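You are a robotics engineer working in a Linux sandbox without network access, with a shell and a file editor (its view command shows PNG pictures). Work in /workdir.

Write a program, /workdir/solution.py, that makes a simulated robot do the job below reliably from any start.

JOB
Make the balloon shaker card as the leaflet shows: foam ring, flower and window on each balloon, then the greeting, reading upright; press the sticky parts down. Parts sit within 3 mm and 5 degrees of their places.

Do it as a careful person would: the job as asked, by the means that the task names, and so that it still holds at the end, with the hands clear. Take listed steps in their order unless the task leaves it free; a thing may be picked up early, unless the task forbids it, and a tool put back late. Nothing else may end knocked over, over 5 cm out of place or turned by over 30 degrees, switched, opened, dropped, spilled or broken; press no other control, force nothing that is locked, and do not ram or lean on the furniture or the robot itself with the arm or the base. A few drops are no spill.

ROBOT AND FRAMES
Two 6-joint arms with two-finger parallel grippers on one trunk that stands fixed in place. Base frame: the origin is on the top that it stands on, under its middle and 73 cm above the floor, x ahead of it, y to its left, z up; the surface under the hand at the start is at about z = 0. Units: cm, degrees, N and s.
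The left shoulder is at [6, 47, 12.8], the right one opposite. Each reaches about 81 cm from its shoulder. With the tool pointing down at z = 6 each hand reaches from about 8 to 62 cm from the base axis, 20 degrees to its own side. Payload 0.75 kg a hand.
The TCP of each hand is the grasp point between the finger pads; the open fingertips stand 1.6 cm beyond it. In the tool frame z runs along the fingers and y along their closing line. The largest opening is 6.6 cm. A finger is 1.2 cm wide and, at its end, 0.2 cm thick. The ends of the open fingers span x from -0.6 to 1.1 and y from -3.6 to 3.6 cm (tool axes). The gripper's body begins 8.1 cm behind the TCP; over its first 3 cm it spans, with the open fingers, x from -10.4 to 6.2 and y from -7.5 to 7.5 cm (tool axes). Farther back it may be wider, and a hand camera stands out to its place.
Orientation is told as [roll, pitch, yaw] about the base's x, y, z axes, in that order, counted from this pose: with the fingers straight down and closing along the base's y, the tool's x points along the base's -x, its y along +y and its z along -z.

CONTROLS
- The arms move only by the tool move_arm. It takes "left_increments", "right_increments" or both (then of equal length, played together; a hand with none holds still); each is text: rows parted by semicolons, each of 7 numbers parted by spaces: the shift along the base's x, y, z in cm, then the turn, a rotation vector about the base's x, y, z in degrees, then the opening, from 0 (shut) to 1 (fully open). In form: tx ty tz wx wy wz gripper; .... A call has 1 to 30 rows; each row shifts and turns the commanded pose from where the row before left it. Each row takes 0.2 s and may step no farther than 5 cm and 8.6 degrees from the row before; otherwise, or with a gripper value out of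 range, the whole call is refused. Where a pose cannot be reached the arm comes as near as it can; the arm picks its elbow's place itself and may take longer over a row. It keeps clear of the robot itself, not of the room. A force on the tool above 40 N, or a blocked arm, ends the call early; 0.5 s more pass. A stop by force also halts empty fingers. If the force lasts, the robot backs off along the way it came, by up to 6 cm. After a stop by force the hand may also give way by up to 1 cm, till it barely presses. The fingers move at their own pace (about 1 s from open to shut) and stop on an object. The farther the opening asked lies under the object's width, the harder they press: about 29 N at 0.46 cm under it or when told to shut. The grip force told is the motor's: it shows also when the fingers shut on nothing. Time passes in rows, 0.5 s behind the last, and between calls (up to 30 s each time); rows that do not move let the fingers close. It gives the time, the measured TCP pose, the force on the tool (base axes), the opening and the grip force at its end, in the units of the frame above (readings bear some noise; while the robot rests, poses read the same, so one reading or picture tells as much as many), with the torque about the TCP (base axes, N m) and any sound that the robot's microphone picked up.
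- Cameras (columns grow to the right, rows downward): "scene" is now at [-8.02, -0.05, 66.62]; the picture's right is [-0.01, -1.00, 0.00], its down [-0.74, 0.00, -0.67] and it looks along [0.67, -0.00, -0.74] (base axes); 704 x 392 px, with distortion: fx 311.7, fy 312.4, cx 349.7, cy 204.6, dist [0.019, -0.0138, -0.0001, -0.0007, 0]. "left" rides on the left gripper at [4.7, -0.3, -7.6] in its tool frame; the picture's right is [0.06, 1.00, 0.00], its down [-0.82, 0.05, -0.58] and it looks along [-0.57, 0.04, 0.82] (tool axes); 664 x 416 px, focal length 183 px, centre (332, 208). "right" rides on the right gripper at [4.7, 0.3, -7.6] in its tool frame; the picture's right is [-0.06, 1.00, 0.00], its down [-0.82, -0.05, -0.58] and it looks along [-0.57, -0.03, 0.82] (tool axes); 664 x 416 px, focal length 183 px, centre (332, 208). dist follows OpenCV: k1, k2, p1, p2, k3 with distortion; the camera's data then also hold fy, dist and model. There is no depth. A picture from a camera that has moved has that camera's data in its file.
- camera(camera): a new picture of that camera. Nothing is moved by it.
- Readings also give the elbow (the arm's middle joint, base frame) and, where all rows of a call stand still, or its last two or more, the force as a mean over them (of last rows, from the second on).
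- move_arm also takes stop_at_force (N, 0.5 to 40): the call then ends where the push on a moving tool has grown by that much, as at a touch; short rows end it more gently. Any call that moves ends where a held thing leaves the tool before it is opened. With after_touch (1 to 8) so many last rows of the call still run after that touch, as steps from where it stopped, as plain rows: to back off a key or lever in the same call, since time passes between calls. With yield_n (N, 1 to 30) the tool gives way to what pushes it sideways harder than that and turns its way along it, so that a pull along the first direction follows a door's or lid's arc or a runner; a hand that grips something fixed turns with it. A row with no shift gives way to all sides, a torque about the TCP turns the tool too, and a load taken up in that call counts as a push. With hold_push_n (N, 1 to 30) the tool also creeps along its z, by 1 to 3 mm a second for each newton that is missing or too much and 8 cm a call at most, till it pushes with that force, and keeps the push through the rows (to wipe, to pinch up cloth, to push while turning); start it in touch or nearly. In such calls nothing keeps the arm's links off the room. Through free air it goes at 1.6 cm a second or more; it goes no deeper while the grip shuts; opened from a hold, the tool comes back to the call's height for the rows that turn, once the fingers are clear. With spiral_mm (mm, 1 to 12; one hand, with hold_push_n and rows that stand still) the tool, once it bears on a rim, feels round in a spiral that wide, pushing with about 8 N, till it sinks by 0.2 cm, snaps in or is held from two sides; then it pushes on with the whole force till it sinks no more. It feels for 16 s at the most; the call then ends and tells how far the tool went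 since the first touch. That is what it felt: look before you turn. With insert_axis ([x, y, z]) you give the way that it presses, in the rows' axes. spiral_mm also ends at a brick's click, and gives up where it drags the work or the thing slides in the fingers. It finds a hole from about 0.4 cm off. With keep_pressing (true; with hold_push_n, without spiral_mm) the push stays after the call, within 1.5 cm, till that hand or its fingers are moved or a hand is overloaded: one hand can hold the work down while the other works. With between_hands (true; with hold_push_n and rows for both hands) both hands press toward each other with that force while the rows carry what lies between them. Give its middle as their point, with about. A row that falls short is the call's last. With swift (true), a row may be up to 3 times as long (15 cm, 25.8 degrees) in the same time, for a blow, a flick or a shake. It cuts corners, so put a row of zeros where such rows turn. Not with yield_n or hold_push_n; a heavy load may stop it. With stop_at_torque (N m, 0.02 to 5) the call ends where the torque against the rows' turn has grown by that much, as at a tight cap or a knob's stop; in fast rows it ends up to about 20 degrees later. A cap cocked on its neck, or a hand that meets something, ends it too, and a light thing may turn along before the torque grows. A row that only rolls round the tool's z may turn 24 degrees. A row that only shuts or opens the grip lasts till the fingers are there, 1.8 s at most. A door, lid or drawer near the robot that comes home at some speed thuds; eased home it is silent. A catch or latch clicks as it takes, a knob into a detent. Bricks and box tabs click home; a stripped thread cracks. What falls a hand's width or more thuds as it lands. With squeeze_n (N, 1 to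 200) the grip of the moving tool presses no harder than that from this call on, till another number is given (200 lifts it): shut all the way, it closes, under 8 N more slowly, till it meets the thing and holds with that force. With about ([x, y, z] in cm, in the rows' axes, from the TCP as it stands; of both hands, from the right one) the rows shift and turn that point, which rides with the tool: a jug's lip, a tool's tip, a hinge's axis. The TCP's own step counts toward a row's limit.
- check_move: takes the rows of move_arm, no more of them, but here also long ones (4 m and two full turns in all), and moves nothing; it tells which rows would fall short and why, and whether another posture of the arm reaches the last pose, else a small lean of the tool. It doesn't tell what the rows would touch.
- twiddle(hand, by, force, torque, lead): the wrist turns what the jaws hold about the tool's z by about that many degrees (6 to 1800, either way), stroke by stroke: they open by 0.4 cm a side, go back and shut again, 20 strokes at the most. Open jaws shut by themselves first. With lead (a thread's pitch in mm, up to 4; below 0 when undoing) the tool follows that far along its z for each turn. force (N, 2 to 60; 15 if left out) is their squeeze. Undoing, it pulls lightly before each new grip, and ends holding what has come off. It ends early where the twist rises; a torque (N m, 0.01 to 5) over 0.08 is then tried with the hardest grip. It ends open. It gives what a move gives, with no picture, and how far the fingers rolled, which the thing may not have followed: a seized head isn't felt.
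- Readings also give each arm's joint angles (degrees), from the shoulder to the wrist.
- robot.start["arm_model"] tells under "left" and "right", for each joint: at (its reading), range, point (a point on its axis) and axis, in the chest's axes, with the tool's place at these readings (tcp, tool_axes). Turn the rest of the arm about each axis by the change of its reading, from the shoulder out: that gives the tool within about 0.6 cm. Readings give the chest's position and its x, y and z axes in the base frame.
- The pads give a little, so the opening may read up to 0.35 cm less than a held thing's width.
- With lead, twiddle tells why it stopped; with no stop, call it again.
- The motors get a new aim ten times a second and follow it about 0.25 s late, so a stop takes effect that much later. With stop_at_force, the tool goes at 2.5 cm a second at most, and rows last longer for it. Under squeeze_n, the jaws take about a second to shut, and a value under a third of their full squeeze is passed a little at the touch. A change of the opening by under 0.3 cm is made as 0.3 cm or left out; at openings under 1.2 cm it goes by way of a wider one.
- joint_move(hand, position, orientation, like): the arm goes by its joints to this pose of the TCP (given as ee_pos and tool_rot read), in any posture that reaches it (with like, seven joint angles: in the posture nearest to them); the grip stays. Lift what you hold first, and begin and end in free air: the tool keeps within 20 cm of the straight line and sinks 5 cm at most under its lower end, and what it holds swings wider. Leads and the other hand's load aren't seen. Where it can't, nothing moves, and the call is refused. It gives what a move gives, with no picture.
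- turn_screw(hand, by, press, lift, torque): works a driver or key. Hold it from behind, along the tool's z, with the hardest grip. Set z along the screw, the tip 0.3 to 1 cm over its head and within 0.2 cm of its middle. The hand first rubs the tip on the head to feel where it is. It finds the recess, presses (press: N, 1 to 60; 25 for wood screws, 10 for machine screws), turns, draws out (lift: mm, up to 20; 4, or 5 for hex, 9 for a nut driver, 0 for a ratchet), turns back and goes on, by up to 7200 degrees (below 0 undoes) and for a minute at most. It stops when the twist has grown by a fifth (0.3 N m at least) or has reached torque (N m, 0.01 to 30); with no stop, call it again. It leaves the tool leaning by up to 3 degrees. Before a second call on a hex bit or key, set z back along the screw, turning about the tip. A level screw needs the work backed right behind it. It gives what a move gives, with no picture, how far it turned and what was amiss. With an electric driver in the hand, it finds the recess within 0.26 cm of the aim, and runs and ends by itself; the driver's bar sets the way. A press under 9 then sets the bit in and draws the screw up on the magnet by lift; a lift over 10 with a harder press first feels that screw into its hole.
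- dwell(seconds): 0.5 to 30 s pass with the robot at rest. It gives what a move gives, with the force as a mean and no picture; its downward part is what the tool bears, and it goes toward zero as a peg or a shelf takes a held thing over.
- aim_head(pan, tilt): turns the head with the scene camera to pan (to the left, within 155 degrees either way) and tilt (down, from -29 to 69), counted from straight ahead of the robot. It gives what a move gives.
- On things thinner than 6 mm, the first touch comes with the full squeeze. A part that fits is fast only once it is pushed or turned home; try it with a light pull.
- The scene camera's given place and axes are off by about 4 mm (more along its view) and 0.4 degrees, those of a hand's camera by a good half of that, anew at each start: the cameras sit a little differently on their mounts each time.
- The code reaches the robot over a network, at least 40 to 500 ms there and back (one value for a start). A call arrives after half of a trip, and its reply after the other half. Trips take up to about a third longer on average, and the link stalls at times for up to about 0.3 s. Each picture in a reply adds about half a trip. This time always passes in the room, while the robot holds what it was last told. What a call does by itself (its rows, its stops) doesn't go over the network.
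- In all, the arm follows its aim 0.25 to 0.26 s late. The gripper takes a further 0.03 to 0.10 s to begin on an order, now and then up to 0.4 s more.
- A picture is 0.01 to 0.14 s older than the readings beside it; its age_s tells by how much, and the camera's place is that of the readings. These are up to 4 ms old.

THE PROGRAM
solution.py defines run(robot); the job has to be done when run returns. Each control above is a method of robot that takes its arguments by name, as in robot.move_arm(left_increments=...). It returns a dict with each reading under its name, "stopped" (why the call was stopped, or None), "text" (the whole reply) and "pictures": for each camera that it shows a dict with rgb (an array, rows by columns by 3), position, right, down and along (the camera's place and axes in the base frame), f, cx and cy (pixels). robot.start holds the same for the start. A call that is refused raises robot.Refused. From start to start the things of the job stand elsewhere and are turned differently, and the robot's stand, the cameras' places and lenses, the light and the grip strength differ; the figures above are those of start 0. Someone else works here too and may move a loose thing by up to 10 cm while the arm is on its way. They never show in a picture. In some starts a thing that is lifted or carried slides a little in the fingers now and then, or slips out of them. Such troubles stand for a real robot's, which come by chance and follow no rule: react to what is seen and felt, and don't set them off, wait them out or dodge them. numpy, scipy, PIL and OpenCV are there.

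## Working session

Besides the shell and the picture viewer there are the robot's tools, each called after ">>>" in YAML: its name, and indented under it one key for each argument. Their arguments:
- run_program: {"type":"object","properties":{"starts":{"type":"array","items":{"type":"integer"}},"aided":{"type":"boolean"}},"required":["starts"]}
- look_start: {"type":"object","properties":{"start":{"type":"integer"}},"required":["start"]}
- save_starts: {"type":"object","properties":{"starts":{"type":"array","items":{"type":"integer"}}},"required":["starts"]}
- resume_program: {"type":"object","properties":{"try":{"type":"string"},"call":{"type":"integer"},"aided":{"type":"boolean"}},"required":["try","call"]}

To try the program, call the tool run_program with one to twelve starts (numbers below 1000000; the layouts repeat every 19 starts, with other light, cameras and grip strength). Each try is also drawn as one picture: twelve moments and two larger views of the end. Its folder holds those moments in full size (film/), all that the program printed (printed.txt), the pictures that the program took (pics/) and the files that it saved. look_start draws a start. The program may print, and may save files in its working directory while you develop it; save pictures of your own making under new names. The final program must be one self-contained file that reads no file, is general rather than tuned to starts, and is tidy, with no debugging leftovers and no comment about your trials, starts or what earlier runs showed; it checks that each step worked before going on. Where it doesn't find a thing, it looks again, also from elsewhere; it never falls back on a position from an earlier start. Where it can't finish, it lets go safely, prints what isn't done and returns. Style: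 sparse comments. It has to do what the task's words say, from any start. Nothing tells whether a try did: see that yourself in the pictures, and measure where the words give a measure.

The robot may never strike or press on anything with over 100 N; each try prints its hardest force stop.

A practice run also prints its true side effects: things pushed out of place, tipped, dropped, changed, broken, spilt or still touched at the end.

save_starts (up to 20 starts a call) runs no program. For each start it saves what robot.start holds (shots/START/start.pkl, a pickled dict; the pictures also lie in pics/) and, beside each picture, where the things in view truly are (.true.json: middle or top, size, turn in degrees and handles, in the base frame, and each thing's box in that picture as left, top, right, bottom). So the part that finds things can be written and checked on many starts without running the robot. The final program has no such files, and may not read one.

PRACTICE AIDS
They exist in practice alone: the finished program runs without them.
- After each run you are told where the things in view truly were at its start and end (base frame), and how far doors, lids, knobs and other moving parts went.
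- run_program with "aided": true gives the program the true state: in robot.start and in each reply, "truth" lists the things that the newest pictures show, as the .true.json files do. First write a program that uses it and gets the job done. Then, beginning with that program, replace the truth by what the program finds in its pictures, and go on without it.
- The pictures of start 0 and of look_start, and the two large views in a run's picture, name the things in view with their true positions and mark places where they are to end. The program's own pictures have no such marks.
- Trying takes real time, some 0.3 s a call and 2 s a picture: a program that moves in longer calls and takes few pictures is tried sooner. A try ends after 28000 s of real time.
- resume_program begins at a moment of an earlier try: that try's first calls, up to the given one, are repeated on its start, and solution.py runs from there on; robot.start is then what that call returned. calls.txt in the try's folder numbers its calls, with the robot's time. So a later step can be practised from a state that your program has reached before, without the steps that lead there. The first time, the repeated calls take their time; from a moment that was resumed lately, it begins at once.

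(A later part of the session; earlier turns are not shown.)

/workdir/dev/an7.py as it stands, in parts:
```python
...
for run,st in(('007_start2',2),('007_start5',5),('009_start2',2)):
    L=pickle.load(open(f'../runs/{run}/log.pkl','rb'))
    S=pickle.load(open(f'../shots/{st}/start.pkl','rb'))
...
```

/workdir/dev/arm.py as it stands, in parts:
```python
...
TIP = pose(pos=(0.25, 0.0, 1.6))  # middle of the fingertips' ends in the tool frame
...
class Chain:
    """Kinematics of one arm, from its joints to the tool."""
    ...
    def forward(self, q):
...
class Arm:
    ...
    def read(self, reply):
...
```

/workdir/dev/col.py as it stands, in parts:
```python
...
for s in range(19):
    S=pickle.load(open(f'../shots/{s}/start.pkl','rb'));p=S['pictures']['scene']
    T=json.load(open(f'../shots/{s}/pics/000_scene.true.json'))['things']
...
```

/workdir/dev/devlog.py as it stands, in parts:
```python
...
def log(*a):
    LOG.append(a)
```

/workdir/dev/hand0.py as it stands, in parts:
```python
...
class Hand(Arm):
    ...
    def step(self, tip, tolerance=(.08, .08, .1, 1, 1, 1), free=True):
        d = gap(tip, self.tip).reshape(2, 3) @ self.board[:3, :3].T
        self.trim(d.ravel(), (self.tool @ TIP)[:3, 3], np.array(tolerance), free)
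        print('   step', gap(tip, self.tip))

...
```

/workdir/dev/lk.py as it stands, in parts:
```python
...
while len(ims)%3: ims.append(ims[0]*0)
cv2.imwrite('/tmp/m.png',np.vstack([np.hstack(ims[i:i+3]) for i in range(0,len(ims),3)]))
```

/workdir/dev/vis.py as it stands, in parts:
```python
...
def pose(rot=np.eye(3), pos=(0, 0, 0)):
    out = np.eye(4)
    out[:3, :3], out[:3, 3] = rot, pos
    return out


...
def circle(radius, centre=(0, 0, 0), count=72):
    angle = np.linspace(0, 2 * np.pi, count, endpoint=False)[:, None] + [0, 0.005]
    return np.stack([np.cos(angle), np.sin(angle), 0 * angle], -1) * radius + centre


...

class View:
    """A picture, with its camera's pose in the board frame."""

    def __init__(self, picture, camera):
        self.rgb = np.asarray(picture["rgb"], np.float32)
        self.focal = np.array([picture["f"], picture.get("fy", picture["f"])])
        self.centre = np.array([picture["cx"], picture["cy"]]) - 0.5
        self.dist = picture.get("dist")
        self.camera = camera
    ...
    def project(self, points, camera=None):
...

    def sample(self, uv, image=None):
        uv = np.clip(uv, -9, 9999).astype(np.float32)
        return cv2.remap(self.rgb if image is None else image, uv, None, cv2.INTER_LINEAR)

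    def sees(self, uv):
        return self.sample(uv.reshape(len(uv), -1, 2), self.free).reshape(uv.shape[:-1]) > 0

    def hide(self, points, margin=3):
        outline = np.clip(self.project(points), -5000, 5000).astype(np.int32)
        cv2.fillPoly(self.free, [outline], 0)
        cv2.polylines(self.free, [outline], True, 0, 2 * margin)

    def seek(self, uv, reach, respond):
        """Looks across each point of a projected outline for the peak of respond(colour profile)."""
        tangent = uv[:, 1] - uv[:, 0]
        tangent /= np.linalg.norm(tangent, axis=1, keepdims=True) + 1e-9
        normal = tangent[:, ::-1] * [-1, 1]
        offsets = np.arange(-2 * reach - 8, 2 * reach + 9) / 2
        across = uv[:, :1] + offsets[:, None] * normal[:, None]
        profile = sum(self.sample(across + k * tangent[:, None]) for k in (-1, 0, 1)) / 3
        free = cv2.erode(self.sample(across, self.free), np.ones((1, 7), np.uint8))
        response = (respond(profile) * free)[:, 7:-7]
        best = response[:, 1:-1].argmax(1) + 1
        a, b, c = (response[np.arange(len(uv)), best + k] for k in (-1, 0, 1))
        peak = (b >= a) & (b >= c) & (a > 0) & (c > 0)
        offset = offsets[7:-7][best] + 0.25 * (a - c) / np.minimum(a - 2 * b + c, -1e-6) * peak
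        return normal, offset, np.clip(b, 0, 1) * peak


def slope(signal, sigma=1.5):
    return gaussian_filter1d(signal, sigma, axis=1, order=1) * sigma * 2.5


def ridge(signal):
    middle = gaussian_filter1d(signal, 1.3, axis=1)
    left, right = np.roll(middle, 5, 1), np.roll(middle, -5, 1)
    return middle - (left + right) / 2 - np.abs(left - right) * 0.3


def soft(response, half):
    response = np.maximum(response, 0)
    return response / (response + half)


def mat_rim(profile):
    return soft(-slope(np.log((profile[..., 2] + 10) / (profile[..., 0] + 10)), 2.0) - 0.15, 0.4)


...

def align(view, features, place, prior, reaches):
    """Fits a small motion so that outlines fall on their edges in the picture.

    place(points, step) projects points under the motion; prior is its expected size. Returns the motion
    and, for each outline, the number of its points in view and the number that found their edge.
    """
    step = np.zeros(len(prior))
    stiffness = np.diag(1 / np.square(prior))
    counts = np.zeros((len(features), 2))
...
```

```bash
cd /workdir/dev; for s in 1 6; do grep -E "PRESS|balloon card|look tug|look closed|look down" -A1 ../runs/012_start$s/printed.txt | grep -E "PRESS|TRUTH|closed|down" | sed -e 's/err \[.*\] \[/[/' -e 's/\[[0-9.]*, [0-9.]*, 0.[15]\]//' | cut -c1-140; done
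```

```text
  look closed tip [ 1.58 14.94  2.84] [258  20  73] w 5.31
     TRUTH large [ 1.6 15.   3. ]  -90.0 0 [2.8, 3.3]
  look down tip [-0.86  5.09  1.88] [145  41 127] w 5.31
     TRUTH large [-0.9  5.1  2.1]  -90.0 1 [1.8, 2.4]
     TRUTH large [-0.7  5.1  2.7]  -91.0 3 [2.3, 3.1]
     TRUTH balloon card [-2.8  0.   2.2]  -90.0 3 [1.7, 2.7]
PRESS 1.5 [-4.92  7.49 -2.72] [ 4.77 -7.34  2.62] [-0.02  0.   -0.03  0.    0.    0.  ] [ 0.02 -0.01  0.09  0.01 -0.1   0.  ]
     TRUTH large [-0.9  5.2  2.4]  -90.0 2 [2.1, 2.8]
     TRUTH balloon card [-2.8  0.   2. ]  -90.0 2 [1.7, 2.3]
PRESS 3 [ 1.37 -2.1  -0.28] [ 3.59 -5.22  6.67] [-0.01  0.02 -0.11  0.03 -0.09 -0.  ] [ 0.01  0.02  0.19 -0.03 -0.22  0.  ]
     TRUTH large [-0.8  5.2  2.6]  -90.0 2 [2.2, 2.9]
     TRUTH balloon card [-2.8  0.   2.1]  -90.0 2 [1.7, 2.6]
PRESS 6 [ 5.07 -8.29  3.49] [-1.3   0.78  8.55] [ 0.    0.03 -0.03  0.13 -0.06 -0.1 ] [ 0.03 -0.    0.07 -0.12 -0.01  0.06]
     TRUTH large [-0.8  5.2  2.3]  -90.0 1 [1.9, 2.6]
     TRUTH balloon card [-2.8  0.   1.9]  -90.0 1 [1.7, 2.1]
PRESS 12 [-1.7   3.51 -0.73] [-2.52  3.02 11.32] [-0.01  0.05 -0.07  0.17 -0.14 -0.3 ] [ 0.08  0.01  0.12 -0.22 -0.08 -0.11]
     TRUTH large [-0.8  5.1  2.6]  -90.0 2 [2.3, 3.0]
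     TRUTH balloon card [-2.8  0.   2.2]  -90.0 2 [1.7, 2.6]
  look closed tip [ 1.56 15.03  2.74] [246  13  74] w 5.32
     TRUTH large [ 1.6 15.1  3. ]  -90.0 1 [2.7, 3.4]
  look down tip [-0.9   5.31  1.86] [118  43 121] w 5.32
     TRUTH large [-0.9  5.4  2.2]  -90.0 1 [1.9, 2.5]
     TRUTH large [-0.8  5.4  2.7]  -90.0 1 [2.4, 3.0]
     TRUTH balloon card [-2.9  0.   2.3]  -90.0 1 [2.0, 2.5]
PRESS 1.5 [ 0.58 -0.63 -0.53] [ 0.17 -0.04  0.95] [ 0.03 -0.06  0.02 -0.19 -0.07 -0.  ] [-0.   -0.01 -0.02  0.01 -0.13 -0.  ]
     TRUTH large [-0.8  5.3  2.4]  -90.0 2 [2.0, 2.7]
     TRUTH balloon card [-2.8  0.   2. ]  -90.0 2 [1.7, 2.3]
PRESS 3 [ 1.86 -2.95 -0.53] [ 2.72 -3.89  6.57] [-0.05  0.12 -0.16  0.22 -0.03  0.  ] [ 0.02  0.01  0.29 -0.11 -0.11  0.09]
     TRUTH large [-0.8  5.4  2.2]  -90.0 1 [1.9, 2.5]
     TRUTH balloon card [-2.8  0.   1.8]  -90.0 0 [1.7, 1.8]
PRESS 6 [-1.37  3.62 -1.78] [ 1.07 -1.66  8.64] [-0.04  0.08 -0.13  0.07 -0.18 -0.1 ] [ 0.08 -0.02  0.3  -0.2  -0.22  0.02]
     TRUTH large [-0.9  5.4  2.1]  -90.0 0 [1.8, 2.3]
     TRUTH balloon card [-2.8  0.   1.8]  -90.0 0 [1.7, 1.8]
PRESS 12 [ 4.21 -8.58  1.52] [ 1.83 -4.01 12.04] [-0.07  0.01 -0.03 -0.34 -0.22 -0.3 ] [ 0.07 -0.37  0.71 -0.   -0.79 -0.28]
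     TRUTH large [-0.9  5.3  2.6]  -91.0 2 [2.2, 3.0]
     TRUTH balloon card [-2.8  0.   2.1]  -90.0 2 [1.7, 2.5]
```

```bash
cd /workdir/dev; cat > an9.py <<'E'
import pickle,sys,numpy as np,matplotlib
matplotlib.use('Agg');import matplotlib.pyplot as plt
f,ax=plt.subplots(2,5,figsize=(16,6.5))
for run in sys.argv[1:]:
    L=[l for l in pickle.load(open(f'../runs/{run}/log.pkl','rb')) if l[0]=='learn' and l[9]]
    a=np.array([[l[3]-l[2],l[4]-l[2],l[6]] for l in L])
    for j in range(5):
        k=(np.abs(a[:,0,j])<1.5)&(np.abs(a[:,0]).max(1)<4)
        ax[0,j].plot(a[k,0,j],a[k,1,j],'.');ax[0,j].plot([-1,1],[-1,1],'k',lw=.5);ax[0,j].set_title(f'J{j+1}');ax[0,j].grid(True)
        k&=a[:,0,j]!=0
        ax[1,j].plot(a[k,1,j],a[k,2,j],'.');ax[1,j].grid(True)
plt.tight_layout();plt.savefig('/tmp/m.png',dpi=80)
E
python an9.py 011_start1 012_start1 012_start6
```

```text
Traceback (most recent call last):
  File "/workdir/dev/an9.py", line 1, in <module>
    import pickle,sys,numpy as np,matplotlib
ModuleNotFoundError: No module named 'matplotlib'
```

```bash
cd /workdir/dev; cat > an9.py <<'E'
import pickle,sys,numpy as np,cv2
im=np.full((600,1500,3),255,np.uint8)
for r in range(2):
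  for j in range(5):
    x,y=150+300*j,150+300*r
    for g in(-1,-.5,0,.5,1):
        c=(0,0,0) if g==0 else (215,215,215)
        cv2.line(im,(x-140,int(y+g*140)),(x+140,int(y+g*140)),c);cv2.line(im,(int(x+g*140),y-140),(int(x+g*140),y+140),c)
    if r==0: cv2.line(im,(x-140,y+140),(x+140,y-140),(150,150,150))
for run,col in zip(sys.argv[1:],[(255,0,0),(0,160,0),(0,0,255),(160,0,160),(0,160,160),(0,0,0)]):
    L=[l for l in pickle.load(open(f'../runs/{run}/log.pkl','rb')) if l[0]=='learn' and l[9]]
    a=np.array([[l[3]-l[2],l[4]-l[2],l[6]] for l in L])
    for j in range(5):
        k=(np.abs(a[:,0]).max(1)<4)&(a[:,0,j]!=0)
        s=3 if j==1 else 1
        for c,m,ld in a[k,:,j]:
            if abs(c)<1: cv2.circle(im,(int(150+300*j+c*140),int(150-m*140)),2,col,-1)
            cv2.circle(im,(int(150+300*j+np.clip(m,-1,1)*140),int(450-ld*140/s)),2,col,-1)
cv2.imwrite('/tmp/m.png',im)
E
python an9.py 011_start1 012_start1 012_start6
```

```text
(no output)
```

View /tmp/m.png

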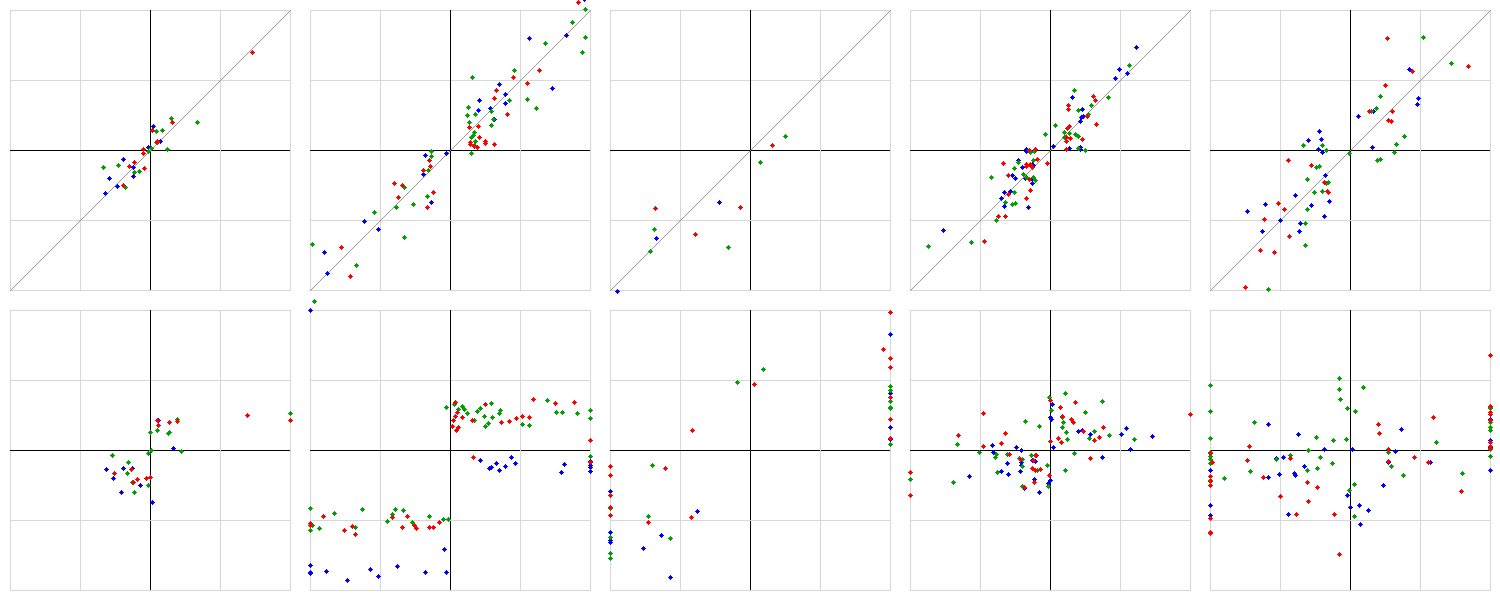

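```bash
cd /workdir/dev; cat > an10.py <<'E'
import pickle,sys,collections
exec(open('vis.py').read()); exec(open('arm.py').read())
np.set_printoptions(precision=2,suppress=True,linewidth=200)
D=collections.defaultdict(list)
for run in sys.argv[1:]:
    S=pickle.load(open(f'../shots/{int(run.split("start")[1])%19}/start.pkl','rb'))
    for l in pickle.load(open(f'../runs/{run}/log.pkl','rb')):
        if l[0]!='learn' or not l[9] or np.abs(l[3]-l[2]).max()>4: continue
        ch=Chain(S['arm_model'][l[1]],pose(np.transpose(S['chest axes']),S['chest position']))
        a,b=[(ch.forward(q)[0]@TIP)[:3,3] for q in(l[3],l[4])]
        r=a[:2]-ch.points[0][:2];r/=np.linalg.norm(r);e=b-a
        D[''.join(str(j+1) for j in range(5) if l[3][j]!=l[2][j])].append([e[:2]@r,e[:2]@[-r[1],r[0]],e[2]])
for k,v in sorted(D.items()):
    if len(v)>2: print(f'{k:6s}',len(v),'rms rad,tan,z',np.sqrt(np.mean(np.square(v),0)),'max',np.abs(v).max(0))
E
python an10.py 011_start1 012_start1 012_start6
```

```text
12345  28 rms rad,tan,z [0.12 0.06 0.14] max [0.24 0.15 0.39]
1345   3 rms rad,tan,z [0.06 0.06 0.15] max [0.08 0.09 0.17]
145    3 rms rad,tan,z [0.04 0.11 0.02] max [0.05 0.19 0.03]
2      14 rms rad,tan,z [0.05 0.03 0.11] max [0.09 0.05 0.27]
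24     16 rms rad,tan,z [0.07 0.05 0.11] max [0.19 0.11 0.27]
245    25 rms rad,tan,z [0.07 0.05 0.13] max [0.16 0.11 0.39]
25     15 rms rad,tan,z [0.08 0.04 0.13] max [0.15 0.09 0.34]
345    6 rms rad,tan,z [0.15 0.05 0.16] max [0.28 0.1  0.24]
35     6 rms rad,tan,z [0.17 0.04 0.18] max [0.28 0.07 0.33]
4      7 rms rad,tan,z [0.03 0.05 0.03] max [0.06 0.1  0.04]
45     9 rms rad,tan,z [0.09 0.04 0.05] max [0.16 0.08 0.12]
5      12 rms rad,tan,z [0.07 0.02 0.05] max [0.16 0.04 0.12]
```

```bash
cd /workdir/dev; mkdir -p src; cat > src/a_geom.py <<'E'
"""Makes the balloon shaker card: foam rings, flowers, windows, then the greeting.

Lengths are in cm, angles in degrees, forces in N. Poses are 4 x 4 matrices, in the board frame
(under the middle of the cutting mat) unless they belong to an arm.
"""
from dataclasses import dataclass
from itertools import product

import cv2
import numpy as np
from scipy.ndimage import gaussian_filter1d
from scipy.spatial.transform import Rotation


class Trouble(Exception):
    """A step did not work."""


# ---------------------------------------------------------------- geometry

UP = np.array([0.0, 0.0, 1.0])
inv = np.linalg.inv
norm = np.linalg.norm


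def turn(rotvec):
    return Rotation.from_rotvec(rotvec, degrees=True).as_matrix()


def pose(rot=np.eye(3), pos=(0, 0, 0)):
    out = np.eye(4)
    out[:3, :3], out[:3, 3] = rot, pos
    return out


def flat(pos, yaw=0.0):
    return pose(turn(UP * yaw), pos)


def yaw_of(frame):
    return np.degrees(np.arctan2(-frame[0, 1], frame[1, 1]))


def tilt_of(frame):
    return np.degrees(np.arccos(min(abs(frame[2, 2]), 1.0)))


def apply(frame, points):
    return np.asarray(points) @ frame[:3, :3].T + frame[:3, 3]


def nudge(frame, step):
    """Shifts a frame by step[:3] and turns it in place by step[3:]."""
    return pose(turn(step[3:]) @ frame[:3, :3], frame[:3, 3] + step[:3])


def raised(frame, by):
    return pose(frame[:3, :3], frame[:3, 3] + UP * by)


def at_height(frame, z):
    return raised(frame, z - frame[2, 3])


def gap(goal, frame):
    rotvec = Rotation.from_matrix(goal[:3, :3] @ frame[:3, :3].T).as_rotvec(degrees=True)
    return np.r_[goal[:3, 3] - frame[:3, 3], rotvec]


def wrap(angle, period=360.0):
    return (angle + period / 2) % period - period / 2


# An outline is an array of point pairs: a point on an edge and one just ahead, counterclockwise.

def segment(a, b, step=0.5, trim=0.0):
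    a, b = np.array(a, float), np.array(b, float)
    length = norm(b - a)
    count = max(2, round((length - 2 * trim) / step))
    along = trim + (np.arange(count) + 0.5) / count * (length - 2 * trim)
    return a + (along[:, None] + [0, 0.01])[..., None] * (b - a) / length


def rectangle(half, z=0.0, step=0.5, trim=0.0):
    corners = [(half[0] * i, half[1] * j, z) for i, j in ((1, -1), (1, 1), (-1, 1), (-1, -1), (1, -1))]
    return np.concatenate([segment(a, b, step, trim) for a, b in zip(corners, corners[1:])])


def arc(radius, centre=(0, 0, 0), start=0.0, end=360.0, count=72):
    angle = np.radians(start + (np.arange(count)[:, None] + 0.5) / count * (end - start) + [0, 0.3])
    return np.stack([np.cos(angle), np.sin(angle), 0 * angle], -1) * radius + centre


def petals(radius):
    petal = arc(0.3 * radius, (0.7 * radius, 0, 0), -70, 70, 9)
    return np.concatenate([apply(flat((0, 0, 0), angle), petal) for angle in range(0, 360, 45)])
E
cat > src/b_kit.py <<'E'


# ---------------------------------------------------------------- the kit

MAT_Z, CARD_Z, STAND_Z = 1.7, 1.8, 2.6
MAT_HALF = np.array([12.0, 37.0])
CARD_HALF = np.array([6.35, 8.9])
GRID = 2.5
RING_THICK = 0.5
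WHITE = (0.09, -0.05)


@dataclass(eq=False)
class Part:
    """A flat part. Its pose is that of its underside's middle; place is where it belongs on the card."""
    name: str
    kind: str
    half: float
    hole: float
    thick: float
    tint: tuple  # log red/green and log blue/green, against the mat's colour
    place: tuple
    half_length: float = 0.0
    pose: np.ndarray = None

    @property
    def reach(self):
        return max(self.half, self.half_length)

    @property
    def period(self):
        """The turn after which the part looks the same; None if it is round."""
        return {"flower": 45.0, "greeting": 360.0}.get(self.kind)

    def outline(self):
        if self.kind == "greeting":
            return rectangle((self.half, self.half_length), step=0.2, trim=0.1)
        if self.kind == "flower":
            return petals(self.half)
        return np.concatenate([arc(self.half), arc(self.hole)[:, ::-1]])

    def depth(self, xy):
        """How far points lie outside the part's coloured face."""
        if self.kind == "greeting":
            return (np.abs(xy) - (self.half, self.half_length)).max(-1)
        radius = norm(xy, axis=-1)
        return np.maximum(radius - self.half * (0.93 if self.kind == "flower" else 1), self.hole - radius)

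    def likeness(self, rgb):
        """From 0 to 1: how much of the part's colour there is in balanced pixels."""
        logs = np.log(rgb + 10)
        tint, own = logs[..., ::2] - logs[..., 1:2], np.array(self.tint, np.float32)
        if self.kind == "ring":
            return np.exp(-np.square(tint - own).sum(-1) / (2 * 0.06 ** 2))
        along, aside = tint @ own / (own @ own), tint @ (own[::-1] * [-1, 1]) / (own @ own)
        return np.clip(1.3 * (along - 1.5 * np.abs(aside)) - 0.1, 0, 1).astype(np.float32)


def kit():
    """The parts, in the leaflet's order."""
    pink, teal, orange = (2.0, 5.3), (2.9, -0.7), (1.5, -5.8)
    return [
        Part("large ring", "ring", 2.8, 2.26, RING_THICK, WHITE, (*pink, 0)),
        Part("medium ring", "ring", 2.4, 1.86, RING_THICK, WHITE, (*teal, 0)),
        Part("small ring", "ring", 2.0, 1.46, RING_THICK, WHITE, (*orange, 0)),
        Part("gold flower", "flower", 1.6, 0.53, 0.3, (0.31, -1.2), (*pink, 0)),
        Part("purple flower", "flower", 1.25, 0.42, 0.3, (0.47, 0.62), (*teal, 0)),
        Part("red flower", "flower", 0.9, 0.3, 0.3, (1.1, 0.05), (*orange, 0)),
        Part("pink window", "window", 2.9, 2.24, 0.12, (0.8, 0.33), (*pink, RING_THICK)),
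        Part("teal window", "window", 2.5, 1.85, 0.12, (-0.85, 0.0), (*teal, RING_THICK)),
        Part("orange window", "window", 2.1, 1.43, 0.12, (0.57, -0.85), (*orange, RING_THICK)),
        Part("greeting", "greeting", 0.9, 0.0, 0.3, (-0.12, 0.52), (-4.4, 0.0, 0), half_length=4.2),
    ]


def grid_lines():
    x, y = MAT_HALF - 1
    xs = np.r_[-x, np.arange(-(x // GRID), x // GRID + 1) * GRID, x]
    ys = np.r_[-y, np.arange(-(y // GRID), y // GRID + 1) * GRID, y]
    return np.concatenate([segment((v, -y, MAT_Z), (v, y, MAT_Z), 0.62) for v in xs] +
                          [segment((-x, v, MAT_Z), (x, v, MAT_Z), 0.62) for v in ys])


MAT_GRID = grid_lines()
MAT_RIM = rectangle(MAT_HALF, MAT_Z, 0.6)
CARD_RIM = rectangle(CARD_HALF, 0.0, 0.3, 0.3)
E
python - <<'E'
import pickle,cv2,numpy as np
exec(open('src/a_geom.py').read());exec(open('src/b_kit.py').read())
s=open('vis.py').read();exec(s[s.index('class View'):])
K=kit();ims=[]
for run,idx in(('010_start1',(3,5,7,10)),('012_start6',(2,3,4,5))):
    L=[l for l in pickle.load(open(f'../runs/{run}/log.pkl','rb')) if l[0]=='look']
    for i in idx:
        l=L[i];v=View(dict(rgb=l[3],f=183,cx=332,cy=208),l[4])
        g=(MAT_GRID[:,0]+[.6,.6,0]);g=g[(np.abs(g[:,:2]-[-2.8,0])>CARD_HALF+1.5).any(1)&(norm(g-l[4][:3,3],axis=1)<25)][None]
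        uv=v.project(g);px=v.sample(uv)[v.sees(uv)];px=px[px.mean(1)>60];m=np.median(px,0)
        rgb=v.rgb/m*130;lk=K[0].likeness(cv2.GaussianBlur(rgb,(0,0),.8))
        lg=np.log(cv2.GaussianBlur(rgb,(0,0),.8)+10);ch=np.dstack([(lg[...,2]-lg[...,1])*500+128,0*lk+128,(lg[...,0]-lg[...,1])*500+128])
        ims.append(np.vstack([rgb[100:240,252:412,::-1],np.dstack([lk*255]*3)[100:240,252:412],ch[100:240,252:412]]))
cv2.imwrite('/tmp/m.png',cv2.resize(np.clip(np.hstack(ims),0,255).astype(np.uint8),None,fx=1.25,fy=1.25))
E
```

```text
(no output)
```

View /tmp/m.png

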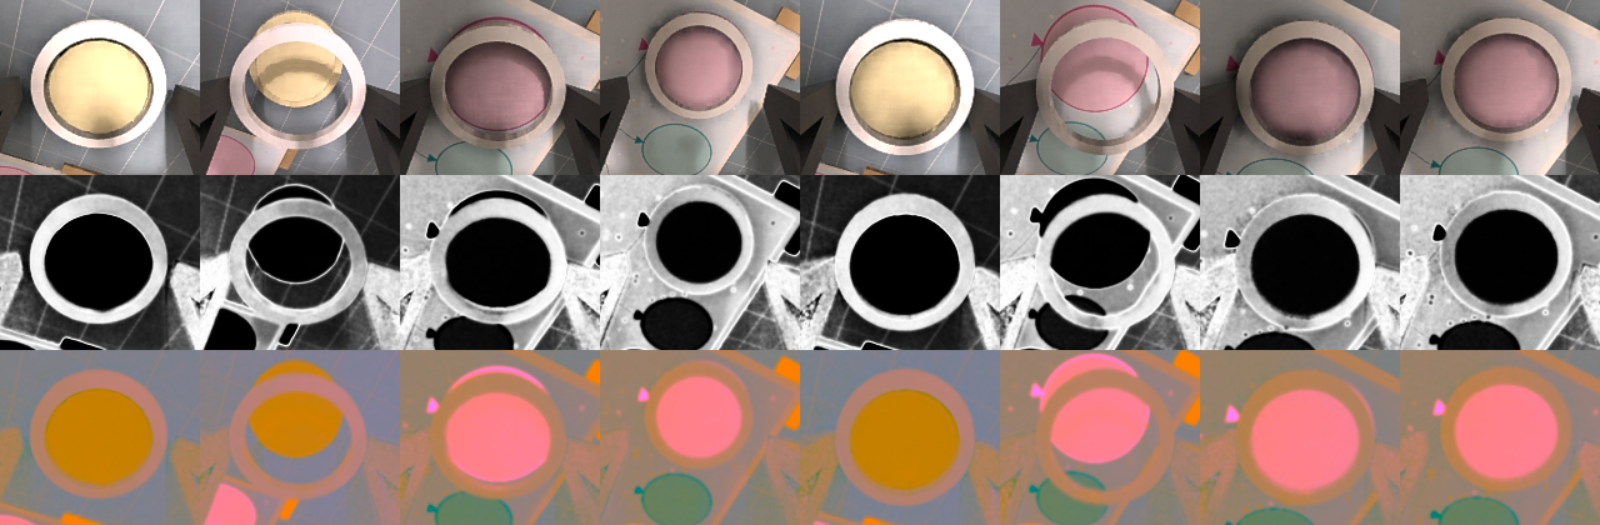

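```bash
cd /workdir/dev; python - <<'E'
s=open('vis.py').read()
view=s[s.index('class View'):s.index('def align')]
view=view.replace('np.linalg.norm','norm')
view=view.replace('''    def sample(self, uv, image=None):
        uv = np.clip(uv, -9, 9999).astype(np.float32)
        return cv2.remap(self.rgb if image is None else image, uv, None, cv2.INTER_LINEAR)

    def sees(self, uv):
        return self.sample(uv.reshape(len(uv), -1, 2), self.free).reshape(uv.shape[:-1]) > 0

    def hide(self, points, margin=3):
        outline = np.clip(self.project(points), -5000, 5000).astype(np.int32)
        cv2.fillPoly(self.free, [outline], 0)
        cv2.polylines(self.free, [outline], True, 0, 2 * margin)
''','''    def sample(self, uv, image=None):
        image = self.rgb if image is None else image
        grid = np.clip(uv, -9, 9999).astype(np.float32).reshape(len(uv), -1, 2)
        return cv2.remap(image, grid, None, cv2.INTER_LINEAR).reshape(uv.shape[:-1] + image.shape[2:])

    def sees(self, uv):
        return self.sample(uv, self.free) > 0

    def hide(self, points, margin=3):
        outline = np.clip(self.project(points), -5000, 5000).astype(np.int32)
        cv2.fillPoly(self.free, [outline], 0)
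        cv2.polylines(self.free, [outline], True, 0, 2 * margin)

    def balance(self, points):
        """Scales the colours so that the mat at these points is mid grey."""
        uv = self.project(points)
        seen = self.sample(uv)[self.sees(uv)]
        if len(seen) > 10:
            self.rgb = self.rgb * (130 / (np.median(seen, axis=0) + 1))

    def match(self, measure, depth, centre, span, size, scale, yaws=(0.0,)):
        """Slides a shape over a level plane; returns its best pose and how far it stands out there."""
        band = 0.25 + 1.5 / scale
        rim = int((size + band) * scale)
        x, y = (np.arange(-n, n + 1) / scale for n in (np.multiply(span, scale).astype(int) + rim))
        points = np.stack(np.meshgrid(x, y, [0], indexing="ij"), -1)[:, :, 0] + centre
        uv = self.project(points)
        seen = self.sees(uv).astype(np.float32)
        image = measure(self.sample(uv)) * seen
        stencil = np.stack(np.mgrid[-rim:rim + 1, -rim:rim + 1], -1) / scale
        best, found = -1.0, flat(centre)
        for yaw in yaws:
            outside = depth(stencil @ turn(UP * yaw)[:2, :2])
            score = 0
            for sign, mask in ((1, (outside < 0) & (outside > -2 * band)), (-1, (outside > 0.1) & (outside < band))):
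                mask = mask.astype(np.float32) / np.float32(mask.sum())
                total, cover = (cv2.matchTemplate(layer, mask, cv2.TM_CCORR) for layer in (image, seen))
                score = score + np.where(cover > 0.5, sign * total / np.maximum(cover, 0.5), -1)
            i, j = np.unravel_index(score.argmax(), score.shape)
            if score[i, j] > best:
                best, found = score[i, j], flat(points[i + rim, j + rim], yaw)
        return found, float(best)
''')
view=view.replace('''def mat_rim(profile):
    return soft(-slope(np.log((profile[..., 2] + 10) / (profile[..., 0] + 10)), 2.0) - 0.15, 0.4)
''','''def blueness(rgb):
    return np.log((rgb[..., 2] + 10) / (rgb[..., 0] + 10))


def lightness(rgb):
    return np.log(rgb.mean(-1) + 10)


def mat_rim(profile):
    return soft(-slope(blueness(profile), 2.0) - 0.15, 0.4)
''')
out='''

# ---------------------------------------------------------------- vision

def camera_pose(picture):
    axes = np.transpose([picture["right"], picture["down"], picture["along"]])
    return pose(Rotation.from_matrix(axes).as_matrix(), picture["position"])


'''+view+'''def align(view, features, prior, reaches):
    """Fits a small motion so that outlines fall on their edges in the picture.

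    A feature is (outline, respond, place), where place(points, step) projects points under the motion;
    prior is the motion's expected size. Returns the motion and, for each feature, how many of its points
    were in view and how many found their edge.
    """
    step = np.zeros(len(prior))
    stiffness = np.diag(1 / np.square(prior))
    seen, found = np.zeros((2, len(features)))
    for reach in reaches:
        rows = []
        for index, (outline, respond, place) in enumerate(features):
            uv = place(outline, step)
            keep = view.sees(uv[:, 0]) if len(uv) else []
            seen[index] = np.sum(keep)
            if seen[index]:
                normal, offset, weight = view.seek(uv[keep], reach, respond)
                moved = [place(outline[keep, 0], step + 0.01 * e) - uv[keep, 0] for e in np.eye(len(step))]
                jacobian = (np.array(moved) * normal).sum(-1).T / 0.01
                rows.append(np.column_stack([jacobian, offset, weight, np.full(len(offset), index)]))
        if not rows:
            break
        rows = np.concatenate(rows)
        jacobian, (offset, weight, owner) = rows[:, :-3], rows[:, -3:].T
        change = np.zeros(len(step))
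        for scale in np.geomspace(reach / 2, max(reach / 8, 0.35), 8):
            w = weight / (1 + ((offset - jacobian @ change) / scale) ** 2) ** 2
            change = np.linalg.solve(jacobian.T @ (jacobian * w[:, None]) + stiffness,
                                     jacobian.T @ (w * offset) - stiffness @ step)
        step += change
        hits = (np.abs(offset - jacobian @ change) < 0.7) & (weight > 0.15)
        found = np.bincount(owner[hits].astype(int), minlength=len(features))
    return step, seen, found


def fit_part(view, part, guess, prior, reaches=(5, 3, 2, 2), squash=1.0):
    """Refines a part's pose on its coloured silhouette; also returns the share of it that fits."""
    def respond(profile):
        logs = np.log(profile + 10)
        change = norm(slope(logs[..., ::2] - logs[..., 1:2]), axis=-1)
        like = gaussian_filter1d(part.likeness(profile), 1.0, axis=1)
        inside, outside = np.roll(like, 3, 1), np.roll(like, -4, 1)
        return soft(change - 0.015, 0.04 if part.kind == "ring" else 0.25) * soft(inside - 0.7 * outside, 0.1)

    outline = part.outline() * [1, squash, 1]
    outward = np.cross(outline[:, 1] - outline[:, 0], UP)
    hidden_wall = ((apply(inv(guess), view.camera[:3, 3]) - outline[:, 0]) * outward).sum(-1) < 0
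    outline[hidden_wall] += UP * part.thick
    feature = outline, respond, lambda points, step: view.project(apply(nudge(guess, step), points))
    step, seen, found = align(view, [feature], prior, reaches)
    return nudge(guess, step), found[0] / max(seen[0], 0.4 * len(outline))


def find_part(view, part, centre, span, scale, yaws=None):
    """Searches around centre for a part that lies level; returns its rough pose and a score."""
    if part.kind != "greeting":
        yaws = (0.0,)
    elif yaws is None:
        yaws = np.arange(-90.0, 90.0, 6.0)
    size = np.hypot(part.half, part.half_length)
    top, score = view.match(part.likeness, part.depth, centre + UP * part.thick * 0.6, span, size, scale, yaws)
    return raised(top, -part.thick * 0.6), score


def petal_turn(view, part, guess):
    """The turn that takes a flower's guessed pose onto its petals."""
    rim = arc(0.93 * part.half, UP * part.thick * 0.6, count=96)[:, 0]
    uv = view.project(apply(guess, rim))
    like = part.likeness(view.sample(uv))
    seen = view.sees(uv)
    wave = ((like - (like * seen).sum() / max(seen.sum(), 1)) * seen * np.exp(8j * np.arctan2(rim[:, 1], rim[:, 0])))
    return np.angle(wave.sum(), deg=True) / 8


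def reads_upright(view, part):
    """Tells by the gap between the words, which lies before the middle, which way the greeting reads."""
    x, y = np.meshgrid(np.linspace(-0.25, 0.25, 7), np.linspace(-1.2, 1.2, 49))
    points = apply(part.pose, np.stack([x, y, np.full_like(x, part.thick)], -1))
    ink = gaussian_filter1d(view.sample(view.project(points))[..., 0].mean(1), 2.0)
    log("ink", ink)
    return y[ink.argmin(), 0] > 0
'''
open('src/c_vision.py','w').write(out)
E
cat > src/d_board.py <<'E'


class Board:
    """The cutting mat in the base frame, with the card and the parts on it."""

    def __init__(self):
        self.frame = np.eye(4)
        self.card = None
        self.parts = kit()

    def home(self, part):
        return self.card @ pose(pos=part.place)

    def on_card(self, points, margin=0.0):
        return (np.abs(apply(inv(self.card), points)[..., :2]) < CARD_HALF + margin).all(-1)

    def find(self, picture):
        """Finds the mat and the card in a picture of the scene camera; returns that view."""
        def box(half):
            return lambda xy: (np.abs(xy) - half).max(-1)

        view = View(picture, camera_pose(picture))
        if self.card is None:
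            mat, score = view.match(blueness, box(MAT_HALF), np.array([35, 0, MAT_Z]), (20, 30), norm(MAT_HALF), 1.0,
                                    np.arange(-45.0, 46.0, 1.5))
            self.frame = at_height(mat, 0)
        camera = inv(self.frame) @ view.camera
        rim = MAT_RIM, mat_rim, lambda points, step: view.project(points, nudge(camera, step))
        step, seen, found = align(view, [rim], [1, 1, 0.5, 0.3, 0.3, 1], [8, 4, 2, 2])
        log("mat", step, seen, found)
        if found[0] < 0.35 * len(MAT_RIM):
            raise Trouble("the cutting mat is not in sight")
        view.camera = nudge(camera, step)
        view.balance(MAT_GRID[:, 0] + [0.9, 0.9, 0])

        card, score = view.match(lightness, box(CARD_HALF), UP * CARD_Z, MAT_HALF, norm(CARD_HALF), 3.0,
                                 np.arange(-90.0, 90.0, 3.0))
        rim = CARD_RIM, bright_rim, lambda points, step: view.project(apply(nudge(card, step), points))
        step, seen, found = align(view, [rim], [0.5, 0.5, 0.01, 0.01, 0.01, 2], [3, 2, 2])
        log("card", score, step, seen, found)
        if found[0] < 0.4 * len(CARD_RIM):
            raise Trouble("the card is not in sight")
        if self.card is None:
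            self.card = max((nudge(card, step) @ flat((0, 0, 0), yaw) for yaw in (0, 180)),
                            key=lambda way: self.pinkness(view, way))
        else:
            card = nudge(card, step)
            self.card = flat(card[:3, 3], yaw_of(self.card) + wrap(yaw_of(card) - yaw_of(self.card), 180))
        return view

    def pinkness(self, view, card):
        largest = self.parts[0]
        logs = np.log(view.sample(view.project(apply(card, arc(largest.half / 2, largest.place)[:, 0]))) + 10)
        return np.median(logs[:, 0] - logs[:, 1])

    def track(self, view):
        """Corrects a hand camera's pose on the mat's grid and rim, and the card's pose with it."""
        def fit(camera, wide):
            def on_mat(points, step):
                return view.project(points, nudge(camera, step[:6]))

            def on_card(points, step):
                return on_mat(apply(self.card @ flat((*step[6:8], 0), step[8]), points), step)

            def near(outline, distance):
                return outline[norm(outline[:, 0] - camera[:3, 3], axis=1) < distance]

            prior = [0.8, 0.8, 0.8, 3, 3, 3]
            if wide:
                features = [(near(MAT_RIM, 60), mat_rim, on_mat), (CARD_RIM, bright_rim, on_card)]
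                step, _, _ = align(view, features, prior + [0.01] * 3, [30, 20, 10, 5, 3])
                return fit(nudge(camera, step[:6]), False)
            grid = near(MAT_GRID[~self.on_card(MAT_GRID[:, 0], 0.6)], 2.2 * (camera[2, 3] - MAT_Z))
            features = [(grid, light_line, on_mat), (near(MAT_RIM, 40), mat_rim, on_mat),
                        (CARD_RIM, bright_rim, on_card)]
            step, seen, found = align(view, features, prior + [0.03, 0.03, 0.15], [7, 4, 2, 2])
            return found.sum(), nudge(camera, step[:6]), step[6:], seen, found

        support, camera, shift, seen, found = max((fit(view.camera, wide) for wide in (False, True)),
                                                  key=lambda result: result[0])
        log("track", seen, found, shift)
        if support < max(60, 0.25 * seen.sum()):
            raise Trouble("the hand camera has lost the mat")
        view.camera = camera
        if found[2] > 50 and norm(camera[:3, 3] - self.card[:3, 3]) < 22:
            self.card = self.card @ flat((*shift[:2], 0), shift[2])
        points = MAT_GRID[:, 0] + [0.9, 0.9, 0]
        view.balance(points[~self.on_card(points, 1.0) & (norm(points - camera[:3, 3], axis=1) < 25)])
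        return found[2] / max(seen[2], 1)
E
cat > t_scene.py <<'E'
import pickle,json,time,glob
LOG=[]
def log(*a): LOG.append(a)
for f in('a_geom','b_kit','c_vision','d_board'): exec(open(f'src/{f}.py').read())
np.set_printoptions(precision=2,suppress=True,linewidth=200)
TR=[(1.5,15),(-6.5,-15),(-6.5,22.5),(-6.5,30.5),(1.5,-30.5),(1.5,30.5),(1.5,-23.5),(1.5,23.5),(1.5,-15),(-6.5,-26.2)]
pics=[(s,pickle.load(open(f'../shots/{s}/start.pkl','rb'))['pictures']['scene']) for s in range(19)]
pics+=[(s,pickle.load(open(f'../runs/006_start{s}/log.pkl','rb'))[2]) for s in(1,4,17)]
for s,p in pics:
    b=Board();t=time.time();LOG.clear()
    v=b.find(p);t1=time.time()-t;o=[]
    for part,tr in zip(b.parts,TR):
        g,sc=find_part(v,part,UP*STAND_Z,MAT_HALF+10,5.0)
        o.append(f'{sc:.2f}'+('' if norm(g[:2,3]-tr)<.35 else f'!{norm(g[:2,3]-tr):.1f}'))
    print(s,b.frame[:2,3],yaw_of(b.frame).round(1),b.card[:2,3],yaw_of(b.card).round(1),LOG[0][3],LOG[1][4],' '.join(o),'%.1f %.1f'%(t1,time.time()-t))
E
python t_scene.py
```

```text
0 [32.  1.] -0.0 [-2.72 -0.04] -0.1 [313] [194] 0.62 0.64 0.66 0.58 0.62 0.47 0.50 0.44 0.44 0.64 0.4 0.8
1 [33.  1.] -0.0 [-2.74 -0.13] -0.2 [324] [194] 0.64 0.66 0.75 0.57 0.60 0.50 0.46 0.43 0.45 0.59 0.4 0.8
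2 [32.  1.] -0.0 [-2.71 -0.1 ] 0.0 [323] [194] 0.55 0.57 0.62 0.48 0.43 0.41 0.25 0.29 0.27 0.46 0.4 0.7
3 [ 32. -10.] -0.0 [-2.72 -0.  ] -0.2 [325] [194] 0.58 0.58 0.60 0.49 0.56 0.40 0.41 0.31 0.38 0.53 0.4 0.7
4 [32. -5.] -0.0 [-2.72  0.05] 0.0 [320] [194] 0.58 0.65 0.60 0.55 0.64 0.44 0.53 0.41 0.47 0.60 0.4 0.7Traceback (most recent call last):
  File "/workdir/dev/t_scene.py", line 11, in <module>
    v=b.find(p);t1=time.time()-t;o=[]
  File "<string>", line 42, in find
Trouble: the card is not in sight
```

```bash
cd /workdir/dev; python - <<'E'
s=open('src/d_board.py').read()
s=s.replace('''        view.camera = nudge(camera, step)
        view.balance(MAT_GRID''','''        view.camera = nudge(camera, step)
        if self.card is None:
            frame = camera_pose(picture) @ inv(view.camera)
            self.frame = flat(apply(frame, UP * MAT_Z) * [1, 1, 0], yaw_of(frame))
        view.balance(MAT_GRID''')
open('src/d_board.py','w').write(s)
s=open('t_scene.py').read()
s=s.replace("    v=b.find(p);t1","    try: v=b.find(p)\n    except Trouble as e: print(s,e,LOG);cv2.imwrite(f'/tmp/f{s}.png',p['rgb'][...,::-1]);continue\n    t1")
open('t_scene.py','w').write(s)
E
python t_scene.py | cut -c1-330
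```

```text
0 [31.99  0.68] -0.0 [-2.72 -0.04] -0.1 [313] [194] 0.62 0.64 0.66 0.58 0.62 0.47 0.50 0.44 0.44 0.64 0.4 0.7
1 [32.77  1.09] -0.3 [-2.74 -0.13] -0.2 [324] [194] 0.64 0.66 0.75 0.57 0.60 0.50 0.46 0.43 0.45 0.59 0.4 0.7
2 [32.07  1.44] -0.3 [-2.71 -0.1 ] 0.0 [323] [194] 0.55 0.57 0.62 0.48 0.43 0.41 0.25 0.29 0.27 0.46 0.4 0.7
3 [31.99 -9.64] 0.3 [-2.72 -0.  ] -0.2 [325] [194] 0.58 0.58 0.60 0.49 0.56 0.40 0.41 0.31 0.38 0.53 0.4 1.0
4 [31.88 -4.88] 0.2 [-2.72  0.05] 0.0 [320] [194] 0.58 0.65 0.60 0.55 0.64 0.44 0.53 0.41 0.47 0.60 0.4 0.8
5 the card is not in sight [('mat', array([ 0.25, -0.28, -0.25, -0.01, -0.02,  0.2 ]), array([326.]), array([321])), ('card', 0.5522427558898926, array([-0.13,  0.09, -0.  , -0.  , -0.  ,  0.36]), array([194.]), array([62]))]
6 [32.38  0.76] -0.3 [-2.7  -0.06] 0.0 [324] [194] 0.60 0.64 0.66 0.55 0.63 0.47 0.52 0.40 0.45 0.62 0.5 0.9
7 [31.61  0.76] 0.2 [-2.68  0.01] -0.2 [320] [194] 0.67 0.70 0.69 0.41 0.45 0.39 0.36 0.29 0.30 0.46 0.4 0.7
8 [31.68 -4.32] -0.1 [-2.72 -0.03] -0.0 [326] [194] 0.64 0.65 0.64 0.61 0.61 0.51 0.48 0.48 0.42 0.60 0.4 0.7
9 [32.36  0.32] 0.3 [-2.71  0.09] -0.1 [321] [194] 0.59 0.61 0.66 0.52 0.59 0.45 0.40 0.39 0.39 0.47 0.4 0.7
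10 [31.86 -4.94] -0.2 [-2.74  0.05] -0.0 [323] [188] 0.60 0.65 0.64 0.57 0.66 0.53 0.51 0.44 0.47 0.48 0.4 0.7
11 [31.62  0.47] -0.2 [-2.72 -0.04] -0.1 [324] [194] 0.71 0.72 0.68 0.55 0.67 0.49 0.56 0.44 0.47 0.57 0.4 0.7
12 [32.2   0.09] -0.0 [-2.72  0.07] -0.0 [325] [192] 0.61 0.65 0.71 0.57 0.56 0.49 0.41 0.40 0.40 0.54 0.4 0.7
13 [32.28  0.57] -0.1 [-2.73 -0.02] 0.0 [322] [194] 0.65 0.70 0.69 0.64 0.64 0.59 0.49 0.54 0.48 0.60 0.5 0.8
14 [31.65  0.4 ] -0.4 [-2.72 -0.01] -0.0 [325] [194] 0.62 0.69 0.62 0.55 0.69 0.46 0.56 0.43 0.48 0.57 0.4 0.7
15 [31.94 -5.62] -0.1 [-2.72  0.07] -0.0 [325] [194] 0.53 0.66 0.57 0.48 0.65 0.41 0.46 0.34 0.41 0.56 0.4 0.7
16 [32.05  0.66] 0.3 [-2.71 -0.02] 0.0 [322] [189] 0.63 0.60 0.64 0.55 0.58 0.54 0.38 0.43 0.36 0.52 0.4 0.8
17 the card is not in sight [('mat', array([-0.33,  0.1 ,  0.26, -0.06,  0.08, -0.31]), array([326.]), array([324])), ('card', 0.46061086654663086, array([ 0.2 , -0.14,  0.  ,  0.  ,  0.  , -0.39]), array([194.]), array([62]))]
18 [32.68 -9.85] 0.1 [-2.72  0.1 ] -0.1 [325] [191] 0.62 0.64 0.72 0.66 0.64 0.59 0.49 0.52 0.47 0.56 0.4 1.0
1 [32.61  1.01] -0.3 [-2.75 -0.11] 0.2 [321] [194] 0.45 0.63 0.58 0.53 0.63 0.46 0.45 0.38 0.44 0.52 0.8 1.1
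4 [31.79 -4.89] 0.2 [-2.72  0.05] 0.1 [321] [194] 0.60 0.63 0.65 0.55 0.61 0.38 0.47 0.38 0.43 0.52 0.4 0.7
17 [32.39 -8.72] 0.3 [-2.72 -0.07] -0.1 [324] [194] 0.62 0.60 0.63 0.55 0.62 0.31 0.48 0.39 0.43 0.52 0.4 0.7
```

```bash
cd /workdir/dev; python - <<'E'
import cv2,numpy as np
cv2.imwrite('/tmp/m.png',np.hstack([cv2.resize(cv2.imread(f'/tmp/f{s}.png')[210:330,x:x+170],None,fx=4,fy=4,interpolation=cv2.INTER_CUBIC) for s,x in((5,280),(17,300))]))
E
sed -i 's/log("card", score, step/log("card", score, card[:2, 3], yaw_of(card), step/' src/d_board.py; sed -i 's/LOG\[1\]\[4\]/LOG[1][6]/' t_scene.py; python t_scene.py | grep sight | cut -c120-330
```

```text
card', 0.5522427558898926, array([12., 34.]), np.float64(45.00000000000001), array([-0.13,  0.09, -0.  , -0.  , -0.  ,  0.36]), array([194.]), array([62]))]
'card', 0.46061086654663086, array([11., 34.]), np.float64(51.0), array([ 0.2 , -0.14,  0.  ,  0.  ,  0.  , -0.39]), array([194.]), array([62]))]
```

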